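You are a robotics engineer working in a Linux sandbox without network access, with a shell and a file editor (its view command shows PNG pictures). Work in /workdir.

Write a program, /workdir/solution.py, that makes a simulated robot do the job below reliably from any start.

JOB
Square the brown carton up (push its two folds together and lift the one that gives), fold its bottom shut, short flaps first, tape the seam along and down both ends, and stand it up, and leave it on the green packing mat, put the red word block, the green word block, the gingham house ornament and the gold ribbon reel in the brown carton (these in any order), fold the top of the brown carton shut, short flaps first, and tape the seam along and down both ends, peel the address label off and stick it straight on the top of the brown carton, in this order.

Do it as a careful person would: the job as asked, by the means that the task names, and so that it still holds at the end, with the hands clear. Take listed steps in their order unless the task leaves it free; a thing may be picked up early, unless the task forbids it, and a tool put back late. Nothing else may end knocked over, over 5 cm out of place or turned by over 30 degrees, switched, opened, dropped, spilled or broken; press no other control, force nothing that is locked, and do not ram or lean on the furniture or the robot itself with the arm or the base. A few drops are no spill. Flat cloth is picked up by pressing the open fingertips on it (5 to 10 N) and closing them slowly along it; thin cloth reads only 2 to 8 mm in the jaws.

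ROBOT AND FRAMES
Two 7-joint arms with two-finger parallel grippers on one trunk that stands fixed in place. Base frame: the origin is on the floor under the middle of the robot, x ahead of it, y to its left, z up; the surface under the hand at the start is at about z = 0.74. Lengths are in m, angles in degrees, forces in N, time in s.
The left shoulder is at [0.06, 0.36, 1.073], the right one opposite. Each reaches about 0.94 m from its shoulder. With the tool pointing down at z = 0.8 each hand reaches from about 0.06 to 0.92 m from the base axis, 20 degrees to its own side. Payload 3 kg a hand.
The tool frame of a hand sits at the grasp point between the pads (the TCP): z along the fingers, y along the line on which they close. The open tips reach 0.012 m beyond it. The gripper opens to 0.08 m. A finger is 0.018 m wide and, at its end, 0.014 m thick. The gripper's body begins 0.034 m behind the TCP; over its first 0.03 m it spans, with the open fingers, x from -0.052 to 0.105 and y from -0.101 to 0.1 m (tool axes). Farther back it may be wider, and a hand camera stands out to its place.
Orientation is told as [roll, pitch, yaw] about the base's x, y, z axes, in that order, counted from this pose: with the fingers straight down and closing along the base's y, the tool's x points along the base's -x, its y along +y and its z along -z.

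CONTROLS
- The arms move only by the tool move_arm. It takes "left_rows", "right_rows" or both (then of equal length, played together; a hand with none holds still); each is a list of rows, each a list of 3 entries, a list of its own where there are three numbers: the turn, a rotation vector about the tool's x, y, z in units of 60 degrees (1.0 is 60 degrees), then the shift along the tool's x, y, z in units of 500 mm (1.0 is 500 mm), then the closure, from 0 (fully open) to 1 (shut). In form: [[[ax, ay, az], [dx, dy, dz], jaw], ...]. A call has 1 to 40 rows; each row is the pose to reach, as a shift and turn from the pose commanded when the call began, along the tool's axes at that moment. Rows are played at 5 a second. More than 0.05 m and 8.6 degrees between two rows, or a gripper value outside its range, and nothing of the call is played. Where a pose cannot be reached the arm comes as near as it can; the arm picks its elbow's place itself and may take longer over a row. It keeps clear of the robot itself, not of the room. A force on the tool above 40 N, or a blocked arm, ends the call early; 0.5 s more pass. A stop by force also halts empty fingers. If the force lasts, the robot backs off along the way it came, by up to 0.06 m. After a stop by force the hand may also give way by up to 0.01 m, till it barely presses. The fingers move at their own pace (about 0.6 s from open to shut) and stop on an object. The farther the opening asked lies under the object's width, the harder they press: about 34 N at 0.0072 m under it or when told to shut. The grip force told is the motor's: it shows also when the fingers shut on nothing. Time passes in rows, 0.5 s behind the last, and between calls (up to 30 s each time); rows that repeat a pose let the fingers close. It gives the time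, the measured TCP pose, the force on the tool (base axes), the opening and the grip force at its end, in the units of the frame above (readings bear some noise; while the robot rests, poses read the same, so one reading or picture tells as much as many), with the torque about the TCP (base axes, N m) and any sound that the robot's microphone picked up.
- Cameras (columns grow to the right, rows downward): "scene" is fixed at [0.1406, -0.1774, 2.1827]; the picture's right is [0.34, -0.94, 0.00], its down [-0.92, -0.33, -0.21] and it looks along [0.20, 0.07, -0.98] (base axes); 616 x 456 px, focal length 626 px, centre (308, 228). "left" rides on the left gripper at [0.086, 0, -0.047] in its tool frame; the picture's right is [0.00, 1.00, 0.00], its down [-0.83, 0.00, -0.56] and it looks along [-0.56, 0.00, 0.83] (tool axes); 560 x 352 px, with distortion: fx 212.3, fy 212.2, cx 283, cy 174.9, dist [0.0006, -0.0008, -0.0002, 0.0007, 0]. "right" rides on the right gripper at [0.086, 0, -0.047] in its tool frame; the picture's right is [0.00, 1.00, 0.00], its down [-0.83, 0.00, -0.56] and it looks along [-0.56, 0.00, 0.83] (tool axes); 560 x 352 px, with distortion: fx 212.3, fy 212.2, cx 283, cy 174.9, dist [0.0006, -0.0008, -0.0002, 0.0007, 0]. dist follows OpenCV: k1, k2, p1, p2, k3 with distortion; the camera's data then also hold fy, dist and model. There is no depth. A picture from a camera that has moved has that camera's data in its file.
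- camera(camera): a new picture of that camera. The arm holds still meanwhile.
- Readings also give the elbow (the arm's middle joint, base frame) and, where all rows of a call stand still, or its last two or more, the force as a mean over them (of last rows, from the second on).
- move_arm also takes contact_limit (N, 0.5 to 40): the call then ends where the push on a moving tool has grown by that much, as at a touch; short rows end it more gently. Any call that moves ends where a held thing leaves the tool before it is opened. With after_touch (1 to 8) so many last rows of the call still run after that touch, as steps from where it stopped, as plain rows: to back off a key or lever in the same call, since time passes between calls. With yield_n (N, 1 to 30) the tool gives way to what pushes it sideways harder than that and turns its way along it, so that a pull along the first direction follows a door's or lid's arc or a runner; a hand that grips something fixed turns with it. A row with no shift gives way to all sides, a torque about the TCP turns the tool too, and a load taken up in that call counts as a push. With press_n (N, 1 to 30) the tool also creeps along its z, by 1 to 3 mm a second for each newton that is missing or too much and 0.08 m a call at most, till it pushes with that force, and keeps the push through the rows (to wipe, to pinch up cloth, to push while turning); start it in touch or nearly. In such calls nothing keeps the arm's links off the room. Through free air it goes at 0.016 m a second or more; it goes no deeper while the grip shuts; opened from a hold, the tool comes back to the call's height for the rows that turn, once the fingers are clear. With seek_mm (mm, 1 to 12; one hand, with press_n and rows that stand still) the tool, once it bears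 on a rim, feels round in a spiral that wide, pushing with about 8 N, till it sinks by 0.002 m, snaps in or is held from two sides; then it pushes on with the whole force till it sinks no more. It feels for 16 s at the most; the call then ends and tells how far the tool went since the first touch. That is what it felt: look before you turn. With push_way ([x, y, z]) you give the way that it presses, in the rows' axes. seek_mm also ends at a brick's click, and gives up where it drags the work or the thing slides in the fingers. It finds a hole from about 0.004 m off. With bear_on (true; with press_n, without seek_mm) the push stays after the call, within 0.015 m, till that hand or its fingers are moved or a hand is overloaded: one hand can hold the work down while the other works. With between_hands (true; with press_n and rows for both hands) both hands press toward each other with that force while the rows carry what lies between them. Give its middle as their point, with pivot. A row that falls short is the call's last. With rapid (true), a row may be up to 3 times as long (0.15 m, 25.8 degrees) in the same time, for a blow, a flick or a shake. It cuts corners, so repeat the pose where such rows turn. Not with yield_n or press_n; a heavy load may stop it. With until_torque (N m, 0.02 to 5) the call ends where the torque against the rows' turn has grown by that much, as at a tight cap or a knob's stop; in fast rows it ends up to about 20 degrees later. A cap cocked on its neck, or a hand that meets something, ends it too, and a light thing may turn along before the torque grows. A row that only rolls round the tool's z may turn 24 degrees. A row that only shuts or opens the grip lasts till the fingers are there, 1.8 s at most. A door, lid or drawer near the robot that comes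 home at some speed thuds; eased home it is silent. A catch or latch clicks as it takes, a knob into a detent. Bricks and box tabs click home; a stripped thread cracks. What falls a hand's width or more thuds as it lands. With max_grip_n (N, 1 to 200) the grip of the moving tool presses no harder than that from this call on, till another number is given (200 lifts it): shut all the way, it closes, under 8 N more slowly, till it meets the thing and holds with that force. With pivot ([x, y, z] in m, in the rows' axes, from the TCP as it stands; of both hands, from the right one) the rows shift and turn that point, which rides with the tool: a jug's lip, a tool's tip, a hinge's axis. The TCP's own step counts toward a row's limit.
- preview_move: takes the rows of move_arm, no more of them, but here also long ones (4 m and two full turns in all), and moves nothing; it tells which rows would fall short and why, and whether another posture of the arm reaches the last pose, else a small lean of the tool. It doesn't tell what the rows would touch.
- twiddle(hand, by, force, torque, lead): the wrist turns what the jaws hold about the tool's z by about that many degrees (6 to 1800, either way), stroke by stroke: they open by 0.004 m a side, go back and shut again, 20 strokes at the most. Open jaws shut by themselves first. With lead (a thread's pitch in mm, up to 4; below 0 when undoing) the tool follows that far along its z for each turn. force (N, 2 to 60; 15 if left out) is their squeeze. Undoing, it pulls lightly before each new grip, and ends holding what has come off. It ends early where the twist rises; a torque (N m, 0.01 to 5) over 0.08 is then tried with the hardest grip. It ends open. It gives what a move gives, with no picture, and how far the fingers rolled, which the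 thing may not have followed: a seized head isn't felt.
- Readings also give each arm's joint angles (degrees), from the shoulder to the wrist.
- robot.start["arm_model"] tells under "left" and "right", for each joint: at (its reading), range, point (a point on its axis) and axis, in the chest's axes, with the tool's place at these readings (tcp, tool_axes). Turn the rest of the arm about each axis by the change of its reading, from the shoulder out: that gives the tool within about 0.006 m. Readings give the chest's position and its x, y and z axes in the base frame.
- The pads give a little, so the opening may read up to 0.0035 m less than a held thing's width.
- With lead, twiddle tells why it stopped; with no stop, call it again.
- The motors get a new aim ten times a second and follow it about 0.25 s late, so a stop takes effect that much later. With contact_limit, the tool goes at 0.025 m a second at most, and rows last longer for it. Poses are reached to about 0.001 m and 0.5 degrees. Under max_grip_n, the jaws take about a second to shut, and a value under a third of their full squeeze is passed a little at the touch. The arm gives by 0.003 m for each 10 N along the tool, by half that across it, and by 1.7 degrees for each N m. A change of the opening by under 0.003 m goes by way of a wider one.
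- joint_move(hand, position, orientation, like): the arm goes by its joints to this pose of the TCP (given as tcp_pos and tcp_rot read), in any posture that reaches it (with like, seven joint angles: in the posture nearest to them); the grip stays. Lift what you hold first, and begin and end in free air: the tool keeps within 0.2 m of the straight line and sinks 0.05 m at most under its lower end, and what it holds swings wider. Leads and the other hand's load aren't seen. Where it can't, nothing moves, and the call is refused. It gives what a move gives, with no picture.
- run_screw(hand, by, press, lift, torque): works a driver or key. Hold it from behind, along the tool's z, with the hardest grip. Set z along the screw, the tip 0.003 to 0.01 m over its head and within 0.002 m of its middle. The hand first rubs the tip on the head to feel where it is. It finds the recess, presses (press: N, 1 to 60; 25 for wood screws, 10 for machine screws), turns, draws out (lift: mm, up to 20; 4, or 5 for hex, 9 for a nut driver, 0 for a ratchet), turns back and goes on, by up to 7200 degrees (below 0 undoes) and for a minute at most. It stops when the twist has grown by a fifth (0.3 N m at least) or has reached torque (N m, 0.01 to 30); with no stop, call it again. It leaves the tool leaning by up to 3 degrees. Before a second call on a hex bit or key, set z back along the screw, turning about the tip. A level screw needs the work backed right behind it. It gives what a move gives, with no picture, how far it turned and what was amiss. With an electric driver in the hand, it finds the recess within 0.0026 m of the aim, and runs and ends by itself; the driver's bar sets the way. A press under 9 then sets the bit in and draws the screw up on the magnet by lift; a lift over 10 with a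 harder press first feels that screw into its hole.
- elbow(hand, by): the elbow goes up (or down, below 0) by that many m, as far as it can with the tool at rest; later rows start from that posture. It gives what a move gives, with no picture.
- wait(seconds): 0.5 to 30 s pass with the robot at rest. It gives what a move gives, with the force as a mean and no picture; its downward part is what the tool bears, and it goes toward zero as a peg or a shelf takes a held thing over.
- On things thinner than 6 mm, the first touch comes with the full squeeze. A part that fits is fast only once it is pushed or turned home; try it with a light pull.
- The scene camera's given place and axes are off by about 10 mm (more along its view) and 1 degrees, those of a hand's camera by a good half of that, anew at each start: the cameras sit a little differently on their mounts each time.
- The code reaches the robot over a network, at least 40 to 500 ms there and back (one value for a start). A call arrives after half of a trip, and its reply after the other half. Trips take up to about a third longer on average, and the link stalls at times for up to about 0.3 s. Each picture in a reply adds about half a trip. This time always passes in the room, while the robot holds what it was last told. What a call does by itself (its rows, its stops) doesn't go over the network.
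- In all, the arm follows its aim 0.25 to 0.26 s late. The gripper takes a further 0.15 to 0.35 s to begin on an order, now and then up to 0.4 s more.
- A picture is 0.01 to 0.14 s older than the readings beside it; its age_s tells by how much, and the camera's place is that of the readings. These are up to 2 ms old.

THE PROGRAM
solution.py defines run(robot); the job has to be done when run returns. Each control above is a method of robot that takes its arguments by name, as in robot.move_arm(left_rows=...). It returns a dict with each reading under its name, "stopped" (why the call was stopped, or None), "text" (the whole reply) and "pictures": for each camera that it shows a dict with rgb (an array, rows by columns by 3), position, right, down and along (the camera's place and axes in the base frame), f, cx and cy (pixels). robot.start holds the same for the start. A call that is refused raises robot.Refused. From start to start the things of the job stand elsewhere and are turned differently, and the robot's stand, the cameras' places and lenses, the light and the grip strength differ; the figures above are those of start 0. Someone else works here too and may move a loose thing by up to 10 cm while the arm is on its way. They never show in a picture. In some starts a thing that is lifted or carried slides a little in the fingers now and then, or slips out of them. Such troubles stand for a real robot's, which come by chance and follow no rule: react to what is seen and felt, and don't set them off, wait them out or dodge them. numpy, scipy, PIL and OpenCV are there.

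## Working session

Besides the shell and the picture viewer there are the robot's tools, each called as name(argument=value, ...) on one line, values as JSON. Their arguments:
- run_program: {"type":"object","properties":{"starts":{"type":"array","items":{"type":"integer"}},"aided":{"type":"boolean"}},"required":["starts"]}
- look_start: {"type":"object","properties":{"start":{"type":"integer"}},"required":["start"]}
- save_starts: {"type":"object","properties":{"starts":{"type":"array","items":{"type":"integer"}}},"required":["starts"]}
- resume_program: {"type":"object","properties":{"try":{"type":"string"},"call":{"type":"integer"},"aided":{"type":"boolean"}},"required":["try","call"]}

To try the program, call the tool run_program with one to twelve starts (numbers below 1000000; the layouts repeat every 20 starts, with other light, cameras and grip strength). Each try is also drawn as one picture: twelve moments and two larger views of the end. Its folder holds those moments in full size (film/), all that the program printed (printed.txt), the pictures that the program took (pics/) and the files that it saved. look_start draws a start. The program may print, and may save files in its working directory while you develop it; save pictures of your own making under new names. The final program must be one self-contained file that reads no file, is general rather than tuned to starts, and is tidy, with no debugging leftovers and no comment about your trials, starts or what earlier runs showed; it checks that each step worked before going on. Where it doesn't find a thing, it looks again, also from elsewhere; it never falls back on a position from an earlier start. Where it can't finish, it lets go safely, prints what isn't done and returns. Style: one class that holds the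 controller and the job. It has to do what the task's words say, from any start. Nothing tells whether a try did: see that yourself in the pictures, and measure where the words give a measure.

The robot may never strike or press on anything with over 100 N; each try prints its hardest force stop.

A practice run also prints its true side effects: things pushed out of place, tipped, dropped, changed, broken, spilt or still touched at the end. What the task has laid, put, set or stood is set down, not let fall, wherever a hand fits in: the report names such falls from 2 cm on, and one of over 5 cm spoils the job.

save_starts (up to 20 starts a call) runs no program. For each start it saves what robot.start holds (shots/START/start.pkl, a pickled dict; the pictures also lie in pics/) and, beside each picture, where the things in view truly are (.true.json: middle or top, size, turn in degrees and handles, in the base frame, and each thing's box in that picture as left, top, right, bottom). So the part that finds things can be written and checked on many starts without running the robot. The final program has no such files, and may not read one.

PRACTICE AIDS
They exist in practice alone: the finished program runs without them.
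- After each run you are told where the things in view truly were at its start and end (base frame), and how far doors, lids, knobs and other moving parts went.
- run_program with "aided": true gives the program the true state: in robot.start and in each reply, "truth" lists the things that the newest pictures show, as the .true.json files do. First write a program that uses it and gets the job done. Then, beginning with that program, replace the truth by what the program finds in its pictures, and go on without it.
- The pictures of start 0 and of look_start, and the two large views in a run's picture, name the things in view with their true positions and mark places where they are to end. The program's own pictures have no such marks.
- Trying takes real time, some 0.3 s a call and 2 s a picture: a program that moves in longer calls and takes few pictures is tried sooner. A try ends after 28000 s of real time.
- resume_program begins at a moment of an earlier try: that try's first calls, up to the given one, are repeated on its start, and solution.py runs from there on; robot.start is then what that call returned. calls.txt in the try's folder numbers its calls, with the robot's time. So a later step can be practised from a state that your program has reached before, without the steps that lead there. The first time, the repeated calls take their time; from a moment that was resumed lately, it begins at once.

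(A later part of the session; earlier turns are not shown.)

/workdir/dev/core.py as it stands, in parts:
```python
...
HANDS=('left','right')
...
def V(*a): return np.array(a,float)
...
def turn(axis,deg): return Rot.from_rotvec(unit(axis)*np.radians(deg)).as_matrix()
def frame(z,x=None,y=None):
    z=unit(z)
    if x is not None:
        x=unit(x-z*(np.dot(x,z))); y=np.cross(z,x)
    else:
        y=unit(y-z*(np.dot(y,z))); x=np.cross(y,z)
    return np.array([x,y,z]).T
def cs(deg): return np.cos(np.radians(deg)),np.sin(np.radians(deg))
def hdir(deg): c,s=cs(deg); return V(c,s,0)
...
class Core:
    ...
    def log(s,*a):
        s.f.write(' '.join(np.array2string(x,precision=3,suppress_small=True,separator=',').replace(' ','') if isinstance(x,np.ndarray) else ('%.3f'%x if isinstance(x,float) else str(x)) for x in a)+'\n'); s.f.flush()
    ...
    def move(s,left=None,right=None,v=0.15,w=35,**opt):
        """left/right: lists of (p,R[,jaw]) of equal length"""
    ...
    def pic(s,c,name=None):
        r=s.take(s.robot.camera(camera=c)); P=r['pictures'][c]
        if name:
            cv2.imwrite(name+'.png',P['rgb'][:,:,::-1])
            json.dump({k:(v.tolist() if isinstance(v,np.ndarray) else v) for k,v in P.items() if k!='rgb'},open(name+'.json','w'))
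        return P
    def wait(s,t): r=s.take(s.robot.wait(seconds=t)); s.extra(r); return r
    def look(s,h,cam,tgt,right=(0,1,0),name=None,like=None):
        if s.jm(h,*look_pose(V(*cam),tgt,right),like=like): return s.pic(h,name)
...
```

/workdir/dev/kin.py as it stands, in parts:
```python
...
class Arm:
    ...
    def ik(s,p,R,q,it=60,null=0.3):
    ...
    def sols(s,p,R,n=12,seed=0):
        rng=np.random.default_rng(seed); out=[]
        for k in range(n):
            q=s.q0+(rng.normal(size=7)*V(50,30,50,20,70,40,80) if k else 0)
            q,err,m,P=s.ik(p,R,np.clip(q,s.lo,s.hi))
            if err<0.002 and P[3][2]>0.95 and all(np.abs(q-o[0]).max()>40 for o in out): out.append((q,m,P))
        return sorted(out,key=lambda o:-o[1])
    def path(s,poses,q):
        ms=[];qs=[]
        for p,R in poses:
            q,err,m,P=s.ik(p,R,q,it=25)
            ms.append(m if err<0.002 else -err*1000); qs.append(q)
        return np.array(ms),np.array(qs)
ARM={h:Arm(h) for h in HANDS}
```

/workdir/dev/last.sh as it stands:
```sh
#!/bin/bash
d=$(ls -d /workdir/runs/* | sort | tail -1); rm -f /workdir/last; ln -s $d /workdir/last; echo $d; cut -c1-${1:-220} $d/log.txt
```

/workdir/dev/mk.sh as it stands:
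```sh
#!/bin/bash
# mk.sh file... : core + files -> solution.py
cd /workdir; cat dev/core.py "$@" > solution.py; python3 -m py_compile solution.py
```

```bash
cd /workdir; dev/last.sh 400| sed 's/bbf.*//'; dev/m 2 1.3 s0.png l0.png
```

```text
/workdir/runs/011_start0
w 0.022 34.600
[-0.38, 0.34, -3.97] [-0.2, 0.25, -0.03] {'name': 'red tape gun', 'centre': [0.493, -0.519, 0.972], 'size': [0.307, 0.125, 0.058], 'yaw': 24.0, 'tilt': 2, 'foot_top_z': [0.938, 1.006], 'handles': [[0.415, -0.574, 0.969]]}
[-63.1, -75.1, 94.5, 141.4, 136.2, 11.8, 92.1]
[-0.09, 0.11, -4.32] [0.25, -0.03, -0.01] {'name': 'red tape gun', 'centre': [0.558, -0.281, 0.995], 'size': [0.307, 0.125, 0.058], 'yaw': -93.0, 'tilt': 89, 'foot_top_z': [0.831, 1.16], 'handles': [[0.56, -0.219, 1.067]]}
  #9 stopped in row 1 (right hand): changed by as much as was asked 
#9 t=22 touch L [0.605,0.278,0.984] [-0.1,-0.5,0.] R [0.558,-0.239,0.948] [-0.2,-0.1,-2.2] 
roller z 0.774
-0.295 [-0.06,-0.31,0.11] [-0.18, -0.04, -0.03] 0.022 [0.467, -0.193, 0.752]
-0.290 [-0.15,-0.22,2.97] [-0.3, -0.03, 0.01] 0.022 [0.467, -0.193, 0.752]
-0.280 [0.17,-0.61,0.77] [-0.16, -0.04, 0.03] 0.022 [0.467, -0.193, 0.752]
-0.260 [0.2,-0.81,3.33] [-0.49, -0.05, 0.04] 0.022 [0.467, -0.193, 0.752]
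-0.230 [-0.02,-0.68,3.31] [-0.44, -0.1, -0.01] 0.022 [0.467, -0.193, 0.749]
-0.200 [0.17,-0.3,4.62] [-0.46, -0.07, -0.03] 0.022 [0.467, -0.192, 0.749]
refused it found no way there; nothing moved
['green packing mat', 'red word block', 'green word block', 'gingham house ornament', 'gold ribbon reel', 'address label', 'red tape gun', 'brown carton left top flap', 'brown carton front top flap', 'brown carton left wall', 'brown carton back top flap', 'label feeder', 'brown carton back wall', 'brown carton left bottom flap', 'brown carton front bottom flap', 'brown carton back bottom flap'][ WARN:0@0.018] global loadsave.cpp:275 findDecoder imread_('l0.png'): can't open/read file: check file path/integrity
Traceback (most recent call last):
  File "/workdir/dev/mont.py", line 10, in <module>
    im=cv2.resize(im,None,fx=sc,fy=sc,interpolation=cv2.INTER_CUBIC if sc>1 else cv2.INTER_AREA)
cv2.error: OpenCV(4.12.0) /io/opencv/modules/imgproc/src/resize.cpp:4208: error: (-215:Assertion failed) !ssize.empty() in function 'resize'
```

View /workdir/view/a.png

```text
The path /workdir/view/a.png does not exist. Please provide a valid path.
```

```bash
cd /workdir; cat > dev/e5.py <<'EOF'
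def run(robot):
    c=Core(robot); c.wait(0.5)
    gam=25; gx=X; gy=Y
    R=frame(-Z*cs(gam)[0]+gx*cs(gam)[1],x=-gx)
    RG=R.T; PG=RG@V(0.225-0.045,-0.033,0)
    def gp(roller,t,lean):
        cc,s=cs(lean); gx=-(Z*cc+t*s); gz=np.cross(Z,t); gy=np.cross(gz,gx)
        R=np.array([gx,gy,gz]).T@RG.T
        return roller-R@PG,R
    def st(tag):
        r=c.wait(0.5); c.log('#%d'%c.n,tag,V(*r['right_mean force']),r['right_ft_torque'],r['right_grip_width'],c.T['brown carton left wall']['pivot'],[k for k in c.now if 'tape' in k])
    cam=V(0.66,-0.08,0.87)
    for rt in ((1,0,0),(1,-1,0),(-1,1,0),(-1,0,0)):
        if c.look('left',cam,(0.56,-0.24,0.78),rt,'l0'): break
    z=0.774
    for l in (15,0,-15,-30,-45,-55,-62):
        c.move(right=[gp(V(0.56,-0.2,z),Y,ll) for ll in (l+8,l)],w=20); st(l)
        if l in (0,-45,-55,-62): c.pic('left','l_%d'%-l)
    c.move(right=gp(V(0.56,-0.19,z+0.02),Y,-62),v=0.03); st('up'); c.pic('left','l_u1')
    c.move(right=gp(V(0.56,-0.17,z+0.06),Y,-62),v=0.03); st('up'); c.pic('left','l_u2')
EOF
dev/mk.sh dev/e5.py
```

```text
(no output)
```

resume_program(try="runs/011_start0", call=22, aided=true)

```text
start 0: the program ran to its end; ended at 75 s after 30 calls; force stops 1, the hardest at 40 N; side effects: order gun is still touched; picture: runs/012_start0/film.png
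truly, at the start (base frame, m): green packing mat top [0.466, -0.185, 0.74], turned -90.0 degrees; red word block middle [0.48, 0.197, 0.758], turned 6.0 degrees; brown carton inside top [0.416, -0.161, 0.818], turned -80.0 degrees; green word block middle [0.363, 0.28, 0.758], turned -130.0 degrees; gingham house ornament middle [0.381, 0.039, 0.751], turned -166.0 degrees; gold ribbon reel middle [0.38, 0.152, 0.754], turned 53.0 degrees; address label middle [0.611, 0.14, 0.815], turned -110.0 degrees; label feeder middle [0.647, 0.127, 0.777], turned -110.0 degrees; brown carton back top flap middle [0.574, -0.286, 0.751], turned to 0.0 degrees (shut 90.0, open 0.0); brown carton back wall middle [0.486, -0.301, 0.751], turned to 178.0 degrees (shut 90.0, open 0.0); red tape gun middle [0.491, -0.519, 0.769], turned 24.0 degrees; brown carton back bottom flap middle [0.399, -0.316, 0.751], turned to 0.0 degrees (shut 90.0, open 0.0); brown carton front top flap middle [0.548, -0.138, 0.742], turned to 0.0 degrees (shut 90.0, open 0.0); carton leaflet middle [0.868, -0.276, 0.873], turned -83.0 degrees; brown carton left top flap middle [0.538, -0.104, 0.748], turned to 0.0 degrees (shut 90.0, open 0.0); brown carton left wall middle [0.454, -0.119, 0.748], turned to 2.0 degrees (shut 90.0, open 0.0)
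truly, at the end (base frame, m): brown carton middle [0.46, -0.153, 0.742], turned -80.0 degrees; green packing mat top [0.466, -0.185, 0.74], turned -90.0 degrees; red word block middle [0.48, 0.197, 0.758], turned 6.0 degrees; brown carton inside top [0.416, -0.161, 0.819], turned -80.0 degrees; green word block middle [0.363, 0.28, 0.758], turned -130.0 degrees; gingham house ornament middle [0.381, 0.039, 0.751], turned -166.0 degrees; gold ribbon reel middle [0.38, 0.152, 0.754], turned 53.0 degrees; address label middle [0.611, 0.14, 0.815], turned -110.0 degrees; red tape gun middle [0.558, -0.227, 0.903], turned 97.0 degrees; brown carton left top flap middle [0.538, -0.104, 0.748], turned to 0.0 degrees (shut 90.0, open 0.0); brown carton front top flap middle [0.548, -0.138, 0.742], turned to 0.1 degrees (shut 90.0, open 0.0); brown carton left wall middle [0.454, -0.119, 0.748], turned to 2.0 degrees (shut 90.0, open 0.0); label feeder middle [0.646, 0.127, 0.777], turned -110.0 degrees; brown carton back top flap middle [0.574, -0.285, 0.751], turned to 0.5 degrees (shut 90.0, open 0.0); brown carton back wall middle [0.486, -0.301, 0.751], turned to 178.0 degrees (shut 90.0, open 0.0); brown carton left bottom flap middle [0.371, -0.133, 0.748], turned to 0.0 degrees (shut 90.0, open 0.0)
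truly, parts that move: brown carton back top flap turns from 90 (shut) to 0 (open) degrees: 0 at the start, 0 to 0.7 on the way, 0.5 at the end; brown carton back wall turns from 90 (shut) to 0 (open) degrees: 178 at the start, 178 to 178 on the way, 178 at the end; brown carton back bottom flap turns from 90 (shut) to 0 (open) degrees: 0 at the start, 0 to 0 on the way, 0 at the end; brown carton front top flap turns from 90 (shut) to 0 (open) degrees: 0 at the start, 0 to 0.1 on the way, 0.1 at the end; brown carton left top flap turns from 90 (shut) to 0 (open) degrees: 0 at the start, 0 to 0 on the way, 0 at the end; brown carton left wall turns from 90 (shut) to 0 (open) degrees: 2 at the start, 2 to 2 on the way, 2 at the end; brown carton front bottom flap turns from 90 (shut) to 0 (open) degrees: 0 at the start, 0 to 0 on the way, -0 at the end; brown carton left bottom flap turns from 90 (shut) to 0 (open) degrees: 0 at the start, 0 to 0 on the way, 0 at the end
```

```bash
cd /workdir; dev/last.sh 400| sed 's/bbf.*//'; dev/m 3 1.1 'l*.png'
```

```text
/workdir/runs/012_start0
refused it found no way there; nothing moved
refused it found no way there; nothing moved
refused it found no way there; nothing moved
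  #5 stopped (left hand): passed its limit at 40 N (the readings are from after the stop) 
#8 15 [0.21,-0.68,9.52] [-0.24, -0.13, -0.01] 0.022 [0.467, -0.192, 0.749] ['red tape gun']
#10 0 [0.46,-0.73,10.64] [0.44, -0.23, -0.04] 0.022 [0.467, -0.192, 0.749] ['red tape gun']
#13 -15 [0.32,0.,5.4] [0.85, -0.14, -0.04] 0.022 [0.467, -0.192, 0.749] ['red tape gun']
  #14  right hand out of reach, approached as far as the arm can: row 1 (row 1: joint 5, 7 at its end (1 is at the shoulder); short by 0.008 m and 3.0 degrees)
  short right 0.047 [-67.8, -84.1, 100.9, 152.9, 164.5, 48.3, 116.6]
#15 -30 [0.6,-0.17,4.61] [0.79, -0.15, -0.05] 0.022 [0.467, -0.192, 0.749] ['red tape gun']
  #16  right hand out of reach, approached as far as the arm can: row 1 (row 1: joint 5, 7 at its end (1 is at the shoulder); short by 0.007 m and 2.0 degrees)
  short right 0.090 [-68.2, -85.7, 101.3, 153.2, 164.4, 49.9, 118.9]
#17 -45 [0.11,0.34,2.32] [0.63, -0.11, -0.03] 0.022 [0.467, -0.192, 0.749] ['red tape gun']
  #19  right hand out of reach, approached as far as the arm can: row 1 (row 1: joint 5, 7 at its end (1 is at the shoulder); short by 0.004 m and 2.0 degrees)
  short right 0.118 [-68.8, -85.5, 101.2, 153.5, 164.4, 50.7, 118.7]
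#20 -55 [0.32,-0.04,1.86] [0.53, -0.06, -0.01] 0.022 [0.467, -0.192, 0.749] ['red tape gun']
  #22  right hand out of reach, approached as far as the arm can: row 2 (row 2: joint 5 at its end (1 is at the shoulder); short by 0.007 m and 2.0 degrees)
  short right 0.135 [-71.7, -74.7, 99.1, 152.9, 164.1, 48.9, 108.3]
#23 -62 [-0.16,-0.51,0.59] [0.36, -0.02, 0.01] 0.022 [0.467, -0.192, 0.749] ['red tape gun']
  short right 0.135 [-70.1, -66.5, 97.1, 150.7, 163.5, 42.2, 101.2]
#26 up [0.07,0.08,-4.16] [-0.02, 0.02, 0.01] 0.022 [0.467, -0.192, 0.749] ['red tape gun']
  short right 0.136 [-66.0, -65.5, 96.1, 147.2, 162.2, 34.9, 103.4]
#29 up [-0.07,-0.05,-3.9] [-0.02, -0.01, 0.0] 0.022 [0.467, -0.192, 0.749] ['red tape gun']
```

View /workdir/view/a.png

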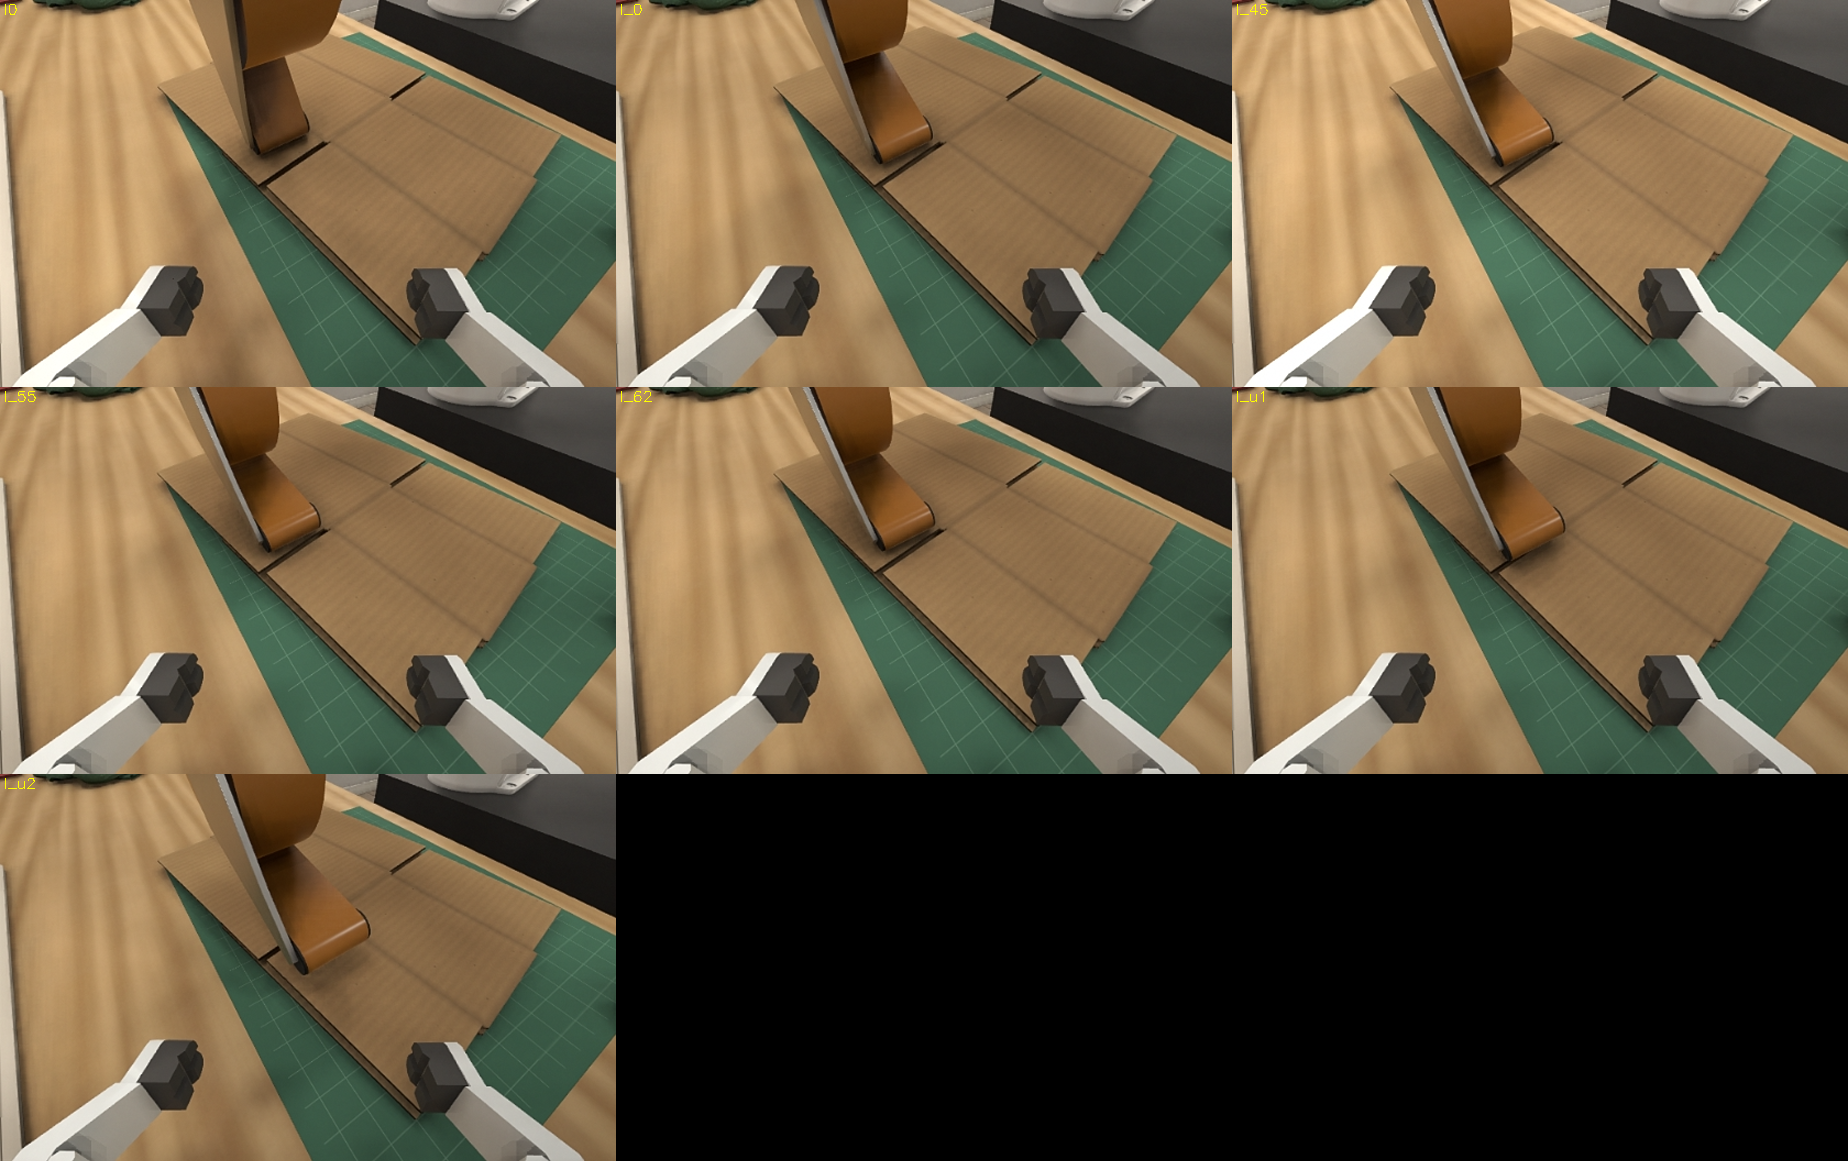

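```bash
cd /workdir
cat > /tmp/k1.py <<'EOF'
import sys; sys.path.insert(0,'/workdir/dev')
from kin import *
from multiprocessing import Pool
np.set_printoptions(precision=0,suppress=True,linewidth=200)
A=ARM['right']
def gunpose(roller,t,lean,gam,side,grip=0.045):
    c,s=cs(lean); h=Z*c+t*s; gx=-h; gz=np.cross(Z,t); gy=np.cross(gz,gx)
    p=roller-gx*(0.225-grip)+gy*0.033
    cg,sg=cs(gam); z=-gz*cg+gx*sg
    return p,frame(z,x=side*gx)
def job(a):
    gam,side,ty,cx,cy=a
    t=hdir(ty); res=[]
    for top in (0.915,0.842):
        c=V(cx,cy,top); g=lambda p,l: gunpose(p,t,l,gam,side)
        poses=[g(c-t*0.125-Z*0.04,5),g(c-t*0.125+Z*0.01,5)]+[g(c+t*a+Z*0.012,l) for a,l in ((-0.06,10),(0,20),(0.06,35),(0.12,50))]+[g(c+t*0.125-Z*0.04,l) for l in (55,40,25)]
        best=(-999,None)
        for q,m,P in A.sols(*poses[0],n=5):
            ms,qs=A.path(poses,q)
            if ms.min()>best[0]: best=(ms.min(),qs[0],qs[6])
        res.append(best)
    return a,res
if __name__=='__main__':
    jobs=[(gam,side,ty,cx,cy) for gam,side in ((35,-1),(22,1)) for ty in (0,30,60,90,120,210,240,270) for cx,cy in ((0.5,-0.2),(0.5,-0.1),(0.58,-0.15))]
    for a,res in Pool(2).map(job,jobs):
        if min(b[0] for b in res)>12: print(a,*['%d %s %s'%(b[0],b[1],b[-1]) for b in res])
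EOF
OMP_NUM_THREADS=1 python3 /tmp/k1.py | sed 's/\. / /g; s/\.\]/]/g' | tr -s ' '
```

```text
(35, -1, 90, 0.5, -0.1) 18 [ 15 -24 -5 154 -111 13 -68] [ 45 36 26 94 -83 92 -111] 19 [ 20 -14 -7 154 -132 20 -44] [ 50 42 19 93 -82 88 -106]
(35, -1, 90, 0.58, -0.15) 31 [ 35 -12 -32 140 -123 10 -64] [ 56 32 0 96 -77 75 -114] 16 [ 13 -2 -8 139 -148 14 -33] [ 50 40 8 95 -83 77 -108]
(35, -1, 240, 0.5, -0.2) 42 [ 13 29 2 85 39 105 39] [-10 6 -20 132 30 109 -41] 40 [13 33 3 89 37 98 35] [-13 15 -17 133 31 101 -47]
(35, -1, 240, 0.5, -0.1) 32 [ 20 36 4 76 43 102 47] [ 0 -1 -19 141 39 102 -35] 34 [-116 -65 108 76 90 128 30] [-121 -44 101 137 57 122 -63]
(35, -1, 240, 0.58, -0.15) 22 [ 14 54 4 45 41 115 52] [-11 13 -11 123 39 108 -35] 41 [ 15 55 3 52 39 108 46] [-10 21 -11 123 39 102 -40]
(35, -1, 270, 0.5, -0.2) 50 [-11 39 47 83 9 112 38] [-48 39 37 91 4 124 -33] 56 [ 17 34 10 87 21 108 22] [-18 39 -0 92 13 119 -50]
(35, -1, 270, 0.5, -0.1) 53 [ 24 41 11 66 27 118 36] [-11 28 1 98 22 121 -41] 54 [ 24 44 11 71 25 110 31] [-10 35 1 99 21 114 -44]
(22, 1, 60, 0.58, -0.15) 15 [-53 -72 92 159 64 5 17] [-100 -78 111 61 -12 70 41] 16 [-60 -71 108 154 83 -2 9] [-102 -82 116 58 -13 70 47]
(22, 1, 210, 0.58, -0.15) 14 [ 25 47 -29 68 79 109 -127] [ 58 -48 -81 160 27 66 -181] 14 [ 147 -77 -105 74 -3 76 -102] [ 66 -71 -103 159 -5 56 -166]
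(22, 1, 240, 0.5, -0.2) 18 [ 145 -70 -100 82 -3 100 -107] [ 75 -72 -96 127 -7 107 -167] 19 [ -1 43 19 82 36 106 -140] [-100 70 75 127 -12 102 -175]
(22, 1, 270, 0.5, -0.2) 21 [ 22 39 1 72 30 131 -154] [ -64 77 79 81 -17 141 -178] 18 [ 20 43 5 75 27 123 -157] [ -63 80 74 81 -24 137 -184]
(22, 1, 270, 0.5, -0.1) 25 [ 31 52 -3 51 43 134 -143] [ -60 74 78 90 -11 129 -174] 21 [ 31 55 -2 56 39 128 -148] [ -58 77 72 90 -17 126 -179]
```

```bash
cd /workdir
cat > /tmp/k2.py <<'EOF'
import sys; sys.path.insert(0,'/workdir/dev')
from kin import *
from multiprocessing import Pool
np.set_printoptions(precision=0,suppress=True,linewidth=200)
def job(a):
    h,side,tilt,cx,cy=a
    A=ARM[h]; inw=-Y if h=='left' else Y
    def pose(phi,z):
        rad=turn(Y,phi)@-Z; ct,st=cs(tilt)
        R=frame(inw*st+rad*ct,x=side*inw)
        return V(cx,cy,z)-inw*0.1125-R@V(0,0,0.012),R
    q,err,m,P=A.ik(*pose(0,0.9),A.q0+V(0,0,0,0,0,0,-side*-70))
    out=[]
    for sg in (-1,1):
        ms,qs=A.path([pose(sg*p,0.87) for p in (0,15,30,45,60)],q)
        out.append((ms,qs[3]))
    return a,out
if __name__=='__main__':
    jobs=[(h,side,tilt,cx,cy) for side,tilt in ((1,55),(-1,40)) for h in HANDS for cx,cy in ((0.47,-0.23),(0.47,-0.09),(0.57,-0.18))]
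    for a,res in Pool(2).map(job,jobs): print(a,*['%s %s'%b for b in res])
EOF
OMP_NUM_THREADS=1 python3 /tmp/k2.py | sed 's/\. / /g; s/\.\]/]/g' | tr -s ' '
```

```text
('left', 1, 55, 0.47, -0.23) [53 44 24 9 -3] [ 38 24 9 126 155 37 -41] [53 54 41 28 17] [ 16 35 21 112 73 57 91]
('left', 1, 55, 0.47, -0.09) [37 35 33 24 16] [ 8 15 23 144 140 45 -40] [37 40 44 36 25] [ 9 26 12 125 69 68 83]
('left', 1, 55, 0.57, -0.18) [61 57 45 27 16] [ 11 32 26 117 137 31 -38] [61 51 37 24 13] [21 42 5 97 70 71 95]
('right', 1, 55, 0.47, -0.23) [32 27 24 21 20] [ -8 9 -12 153 88 67 -30] [32 38 44 51 43] [ 3 28 -22 123 47 95 67]
('right', 1, 55, 0.47, -0.09) [28 24 21 18 16] [ 3 7 1 156 112 58 -33] [28 33 39 45 35] [ 9 23 -11 129 58 84 74]
('right', 1, 55, 0.57, -0.18) [47 42 38 36 34] [-12 18 2 138 95 61 -25] [47 54 55 43 33] [ 4 38 -17 105 54 98 76]
('left', -1, 40, 0.47, -0.23) [ 49 39 27 10 -49] [ 122 62 -68 126 154 37 -160] [49 56 62 61 55] [ 17 38 21 105 53 60 -74]
('left', -1, 40, 0.47, -0.09) [ 37 37 17 11 -71] [ 115 37 -71 145 153 45 -188] [37 41 48 55 63] [ 8 28 15 119 52 68 -85]
('left', -1, 40, 0.57, -0.18) [ 56 39 33 17 -30] [ 97 48 -58 120 147 39 -175] [56 65 59 52 44] [ 11 47 19 89 44 70 -71]
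('right', -1, 40, 0.47, -0.23) [ 27 22 18 -23 -131] [ 0 1 -13 159 103 50 -209] [27 35 44 53 62] [ -0 25 -13 121 34 89 -106]
('right', -1, 40, 0.47, -0.09) [ 26 22 18 -48 -154] [ 19 1 -6 157 131 42 -209] [26 32 40 49 58] [ 9 22 -6 125 45 81 -98]
('right', -1, 40, 0.57, -0.18) [ 44 38 26 0 -87] [ -3 12 1 142 109 44 -209] [44 52 62 63 54] [ -6 36 -1 101 36 91 -95]
```

```bash
cd /workdir; ls; ls dev runs; cat dev/core.py
```

```text
__pycache__
dev
last
pics
runs
shots
solution.py
start0
view
dev:
base0.py
core.py
e1.py
e2.py
e3.py
e4.py
e5.py
kin.py
last.sh
m
mk.sh
mont.py
vt.py

runs:
002_start0
003_start0
004_start0
005_start0
006_start0
007_start0
008_start0
009_start0
010_start0
011_start0
012_start0
import numpy as np, cv2, json, time
from scipy.spatial.transform import Rotation as Rot
X,Y,Z=np.eye(3)
R0=np.diag([-1.,1.,-1.])
HANDS=('left','right')
CAM_P=np.array([0.086,0,-0.047])
def V(*a): return np.array(a,float)
def unit(v): v=np.asarray(v,float); return v/np.linalg.norm(v)
def R_of(rpy): return Rot.from_euler('xyz',rpy,degrees=True).as_matrix()@R0
def rpy_of(R): return Rot.from_matrix(R@R0).as_euler('xyz',degrees=True)
def turn(axis,deg): return Rot.from_rotvec(unit(axis)*np.radians(deg)).as_matrix()
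def frame(z,x=None,y=None):
    z=unit(z)
    if x is not None:
        x=unit(x-z*(np.dot(x,z))); y=np.cross(z,x)
    else:
        y=unit(y-z*(np.dot(y,z))); x=np.cross(y,z)
    return np.array([x,y,z]).T
def cs(deg): return np.cos(np.radians(deg)),np.sin(np.radians(deg))
def hdir(deg): c,s=cs(deg); return V(c,s,0)
def look_pose(cam, target, right):
    al=unit(np.array(target,float)-cam)
    r=np.array(right,float); r=unit(r-al*(r@al))
    d=np.cross(al,r)
    C=np.array([[0,1,0],[-0.827,0,-0.562],[-0.562,0,0.827]]).T
    R=Rot.from_matrix(np.array([r,d,al]).T@C.T).as_matrix()
    return np.array(cam)-R@CAM_P,R
class Core:
    def __init__(s,robot):
        s.robot=robot; s.r=dict(robot.start); s.f=open('log.txt','a'); s.n=0; s.T={}; s.tf=open('truth.jsonl','a')
        if 'left_tcp_pos' not in s.r: s.take(robot.wait(seconds=0.5))
        s.jaw={h:(0.0 if s.r[h+'_grip_width']>0.078 else 1.0 if s.r[h+'_grip_force']>1 else float(np.clip(1-s.r[h+'_grip_width']/0.08,0,1))) for h in HANDS}
        s.take(robot.start,False)
        s.cmd={h:s.pose(h) for h in HANDS}
    def log(s,*a):
        s.f.write(' '.join(np.array2string(x,precision=3,suppress_small=True,separator=',').replace(' ','') if isinstance(x,np.ndarray) else ('%.3f'%x if isinstance(x,float) else str(x)) for x in a)+'\n'); s.f.flush()
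    def take(s,r,count=True):
        s.n+=count
        s.r.update(r)
        tr=r.get('truth')
        if tr is not None:
            if isinstance(tr,dict): tr=tr.get('things',tr)
            s.now={t['name']:t for t in tr}
            s.T.update(s.now)
            s.tf.write(json.dumps({'n':s.n,'t':s.r.get('t'),'truth':tr})+'\n'); s.tf.flush()
        return r
    def pose(s,h): return V(*s.r[h+'_tcp_pos']),R_of(s.r[h+'_tcp_rot'])
    def force(s,h): return V(*s.r[h+'_contact_force'])
    def state(s,tag=''):
        ang=' '.join('%s=%d'%(''.join(w[0] for w in k.split()[2:]),t['now']) for k,t in sorted(s.now.items()) if 'now' in t) if hasattr(s,'now') else ''
        s.log('#%d'%s.n,'t=%.0f'%s.r['t'],tag,'L',s.pose('left')[0],s.force('left'),'R',s.pose('right')[0],s.force('right'),ang)
    def move(s,left=None,right=None,v=0.15,w=35,**opt):
        """left/right: lists of (p,R[,jaw]) of equal length"""
        paths={h:([p] if isinstance(p,tuple) else list(p)) for h,p in (('left',left),('right',right)) if p is not None}
        dense={h:[] for h in paths}
        cur={h:(*s.cmd[h],s.jaw[h]) for h in paths}
        for k in range(len(next(iter(paths.values())))):
            nxt={h:(paths[h][k][0],paths[h][k][1],paths[h][k][2] if len(paths[h][k])>2 else cur[h][2]) for h in paths}
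            rv={h:Rot.from_matrix(cur[h][1].T@nxt[h][1]).as_rotvec() for h in paths}
            n=max(1,*[int(np.ceil(max(np.linalg.norm(nxt[h][0]-cur[h][0])/min(v/5,0.048),np.degrees(np.linalg.norm(rv[h]))/min(w/5,8.2))-1e-6)) for h in paths])
            for h in paths:
                for i in range(1,n+1):
                    dense[h].append((cur[h][0]+(nxt[h][0]-cur[h][0])*i/n,cur[h][1]@Rot.from_rotvec(rv[h]*i/n).as_matrix(),nxt[h][2]))
            cur=nxt
        N=len(next(iter(dense.values())))
        for a in range(0,N,40):
            args={}
            for h in paths:
                p0,Rr=s.cmd[h]
                args[h+'_rows']=[[list(np.degrees(Rot.from_matrix(Rr.T@R).as_rotvec())/60),list(Rr.T@(p-p0)/0.5),float(j)] for p,R,j in dense[h][a:a+40]]
                s.jaw[h]=dense[h][a:a+40][-1][2]
            r=s.take(s.robot.move_arm(**args,**opt))
            s.extra(r)
            for h in paths:
                if r['stopped'] or 'press_n' in opt or 'yield_n' in opt: s.sync(h)
                else: s.cmd[h]=dense[h][a:a+40][-1][:2]
            if r['stopped']: break
        else:
            for h in paths:
                e=np.linalg.norm(s.pose(h)[0]-dense[h][-1][0])
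                if e>0.006 and 'press_n' not in opt: s.log('  short',h,e,s.r[h+'_joint angles'])
        return r
    def sync(s,h):
        p,R=s.pose(h); f=R.T@s.force(h)
        s.cmd[h]=(p-R@(f*V(0.00015,0.00015,0.0003)),R)
    def tip(s,h,off): p,R=s.pose(h); return p+R@off
    def extra(s,r):
        keys=('t:','left_','right_','chest','left joints','right joints')
        ex=[l for l in r['text'].split('\n') if l and not l.startswith(keys)]
        if [l for l in ex if not l.startswith('stops so far')] or r['stopped']: s.log('  #%d'%s.n,(r['stopped'] or '').split(';')[0].replace('the force on the tool ','')[:150],'|'.join(l for l in ex if not (r['stopped'] and r['stopped'] in l) and not l.startswith('stops so far'))[:300])
    def grip(s,h,jaw,**opt):
        s.jaw[h]=jaw
        r=s.take(s.robot.move_arm(**{h+'_rows':[[[0,0,0],[0,0,0],jaw]]*2},**opt)); s.extra(r)
        return r[h+'_grip_width']
    def jm(s,h,p,R,like=None):
        try:
            r=s.take(s.robot.joint_move(hand=h,position=list(p),orientation=list(rpy_of(R)),**({'like':list(like)} if like is not None else {})))
            s.extra(r); s.cmd[h]=(V(*p),R) if not r['stopped'] else s.pose(h); return r
        except s.robot.Refused as e:
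            s.n+=1; s.log('refused',str(e)[:300])
    def pic(s,c,name=None):
        r=s.take(s.robot.camera(camera=c)); P=r['pictures'][c]
        if name:
            cv2.imwrite(name+'.png',P['rgb'][:,:,::-1])
            json.dump({k:(v.tolist() if isinstance(v,np.ndarray) else v) for k,v in P.items() if k!='rgb'},open(name+'.json','w'))
        return P
    def wait(s,t): r=s.take(s.robot.wait(seconds=t)); s.extra(r); return r
    def look(s,h,cam,tgt,right=(0,1,0),name=None,like=None):
        if s.jm(h,*look_pose(V(*cam),tgt,right),like=like): return s.pic(h,name)
    def cartonT(s):
        """true pose of the flat/lying carton from the back wall + left wall pivots"""
        a=V(*s.T['brown carton back wall']['pivot']); b=V(*s.T['brown carton left wall']['pivot'])
        u=unit(a-b); return a,b,u
```

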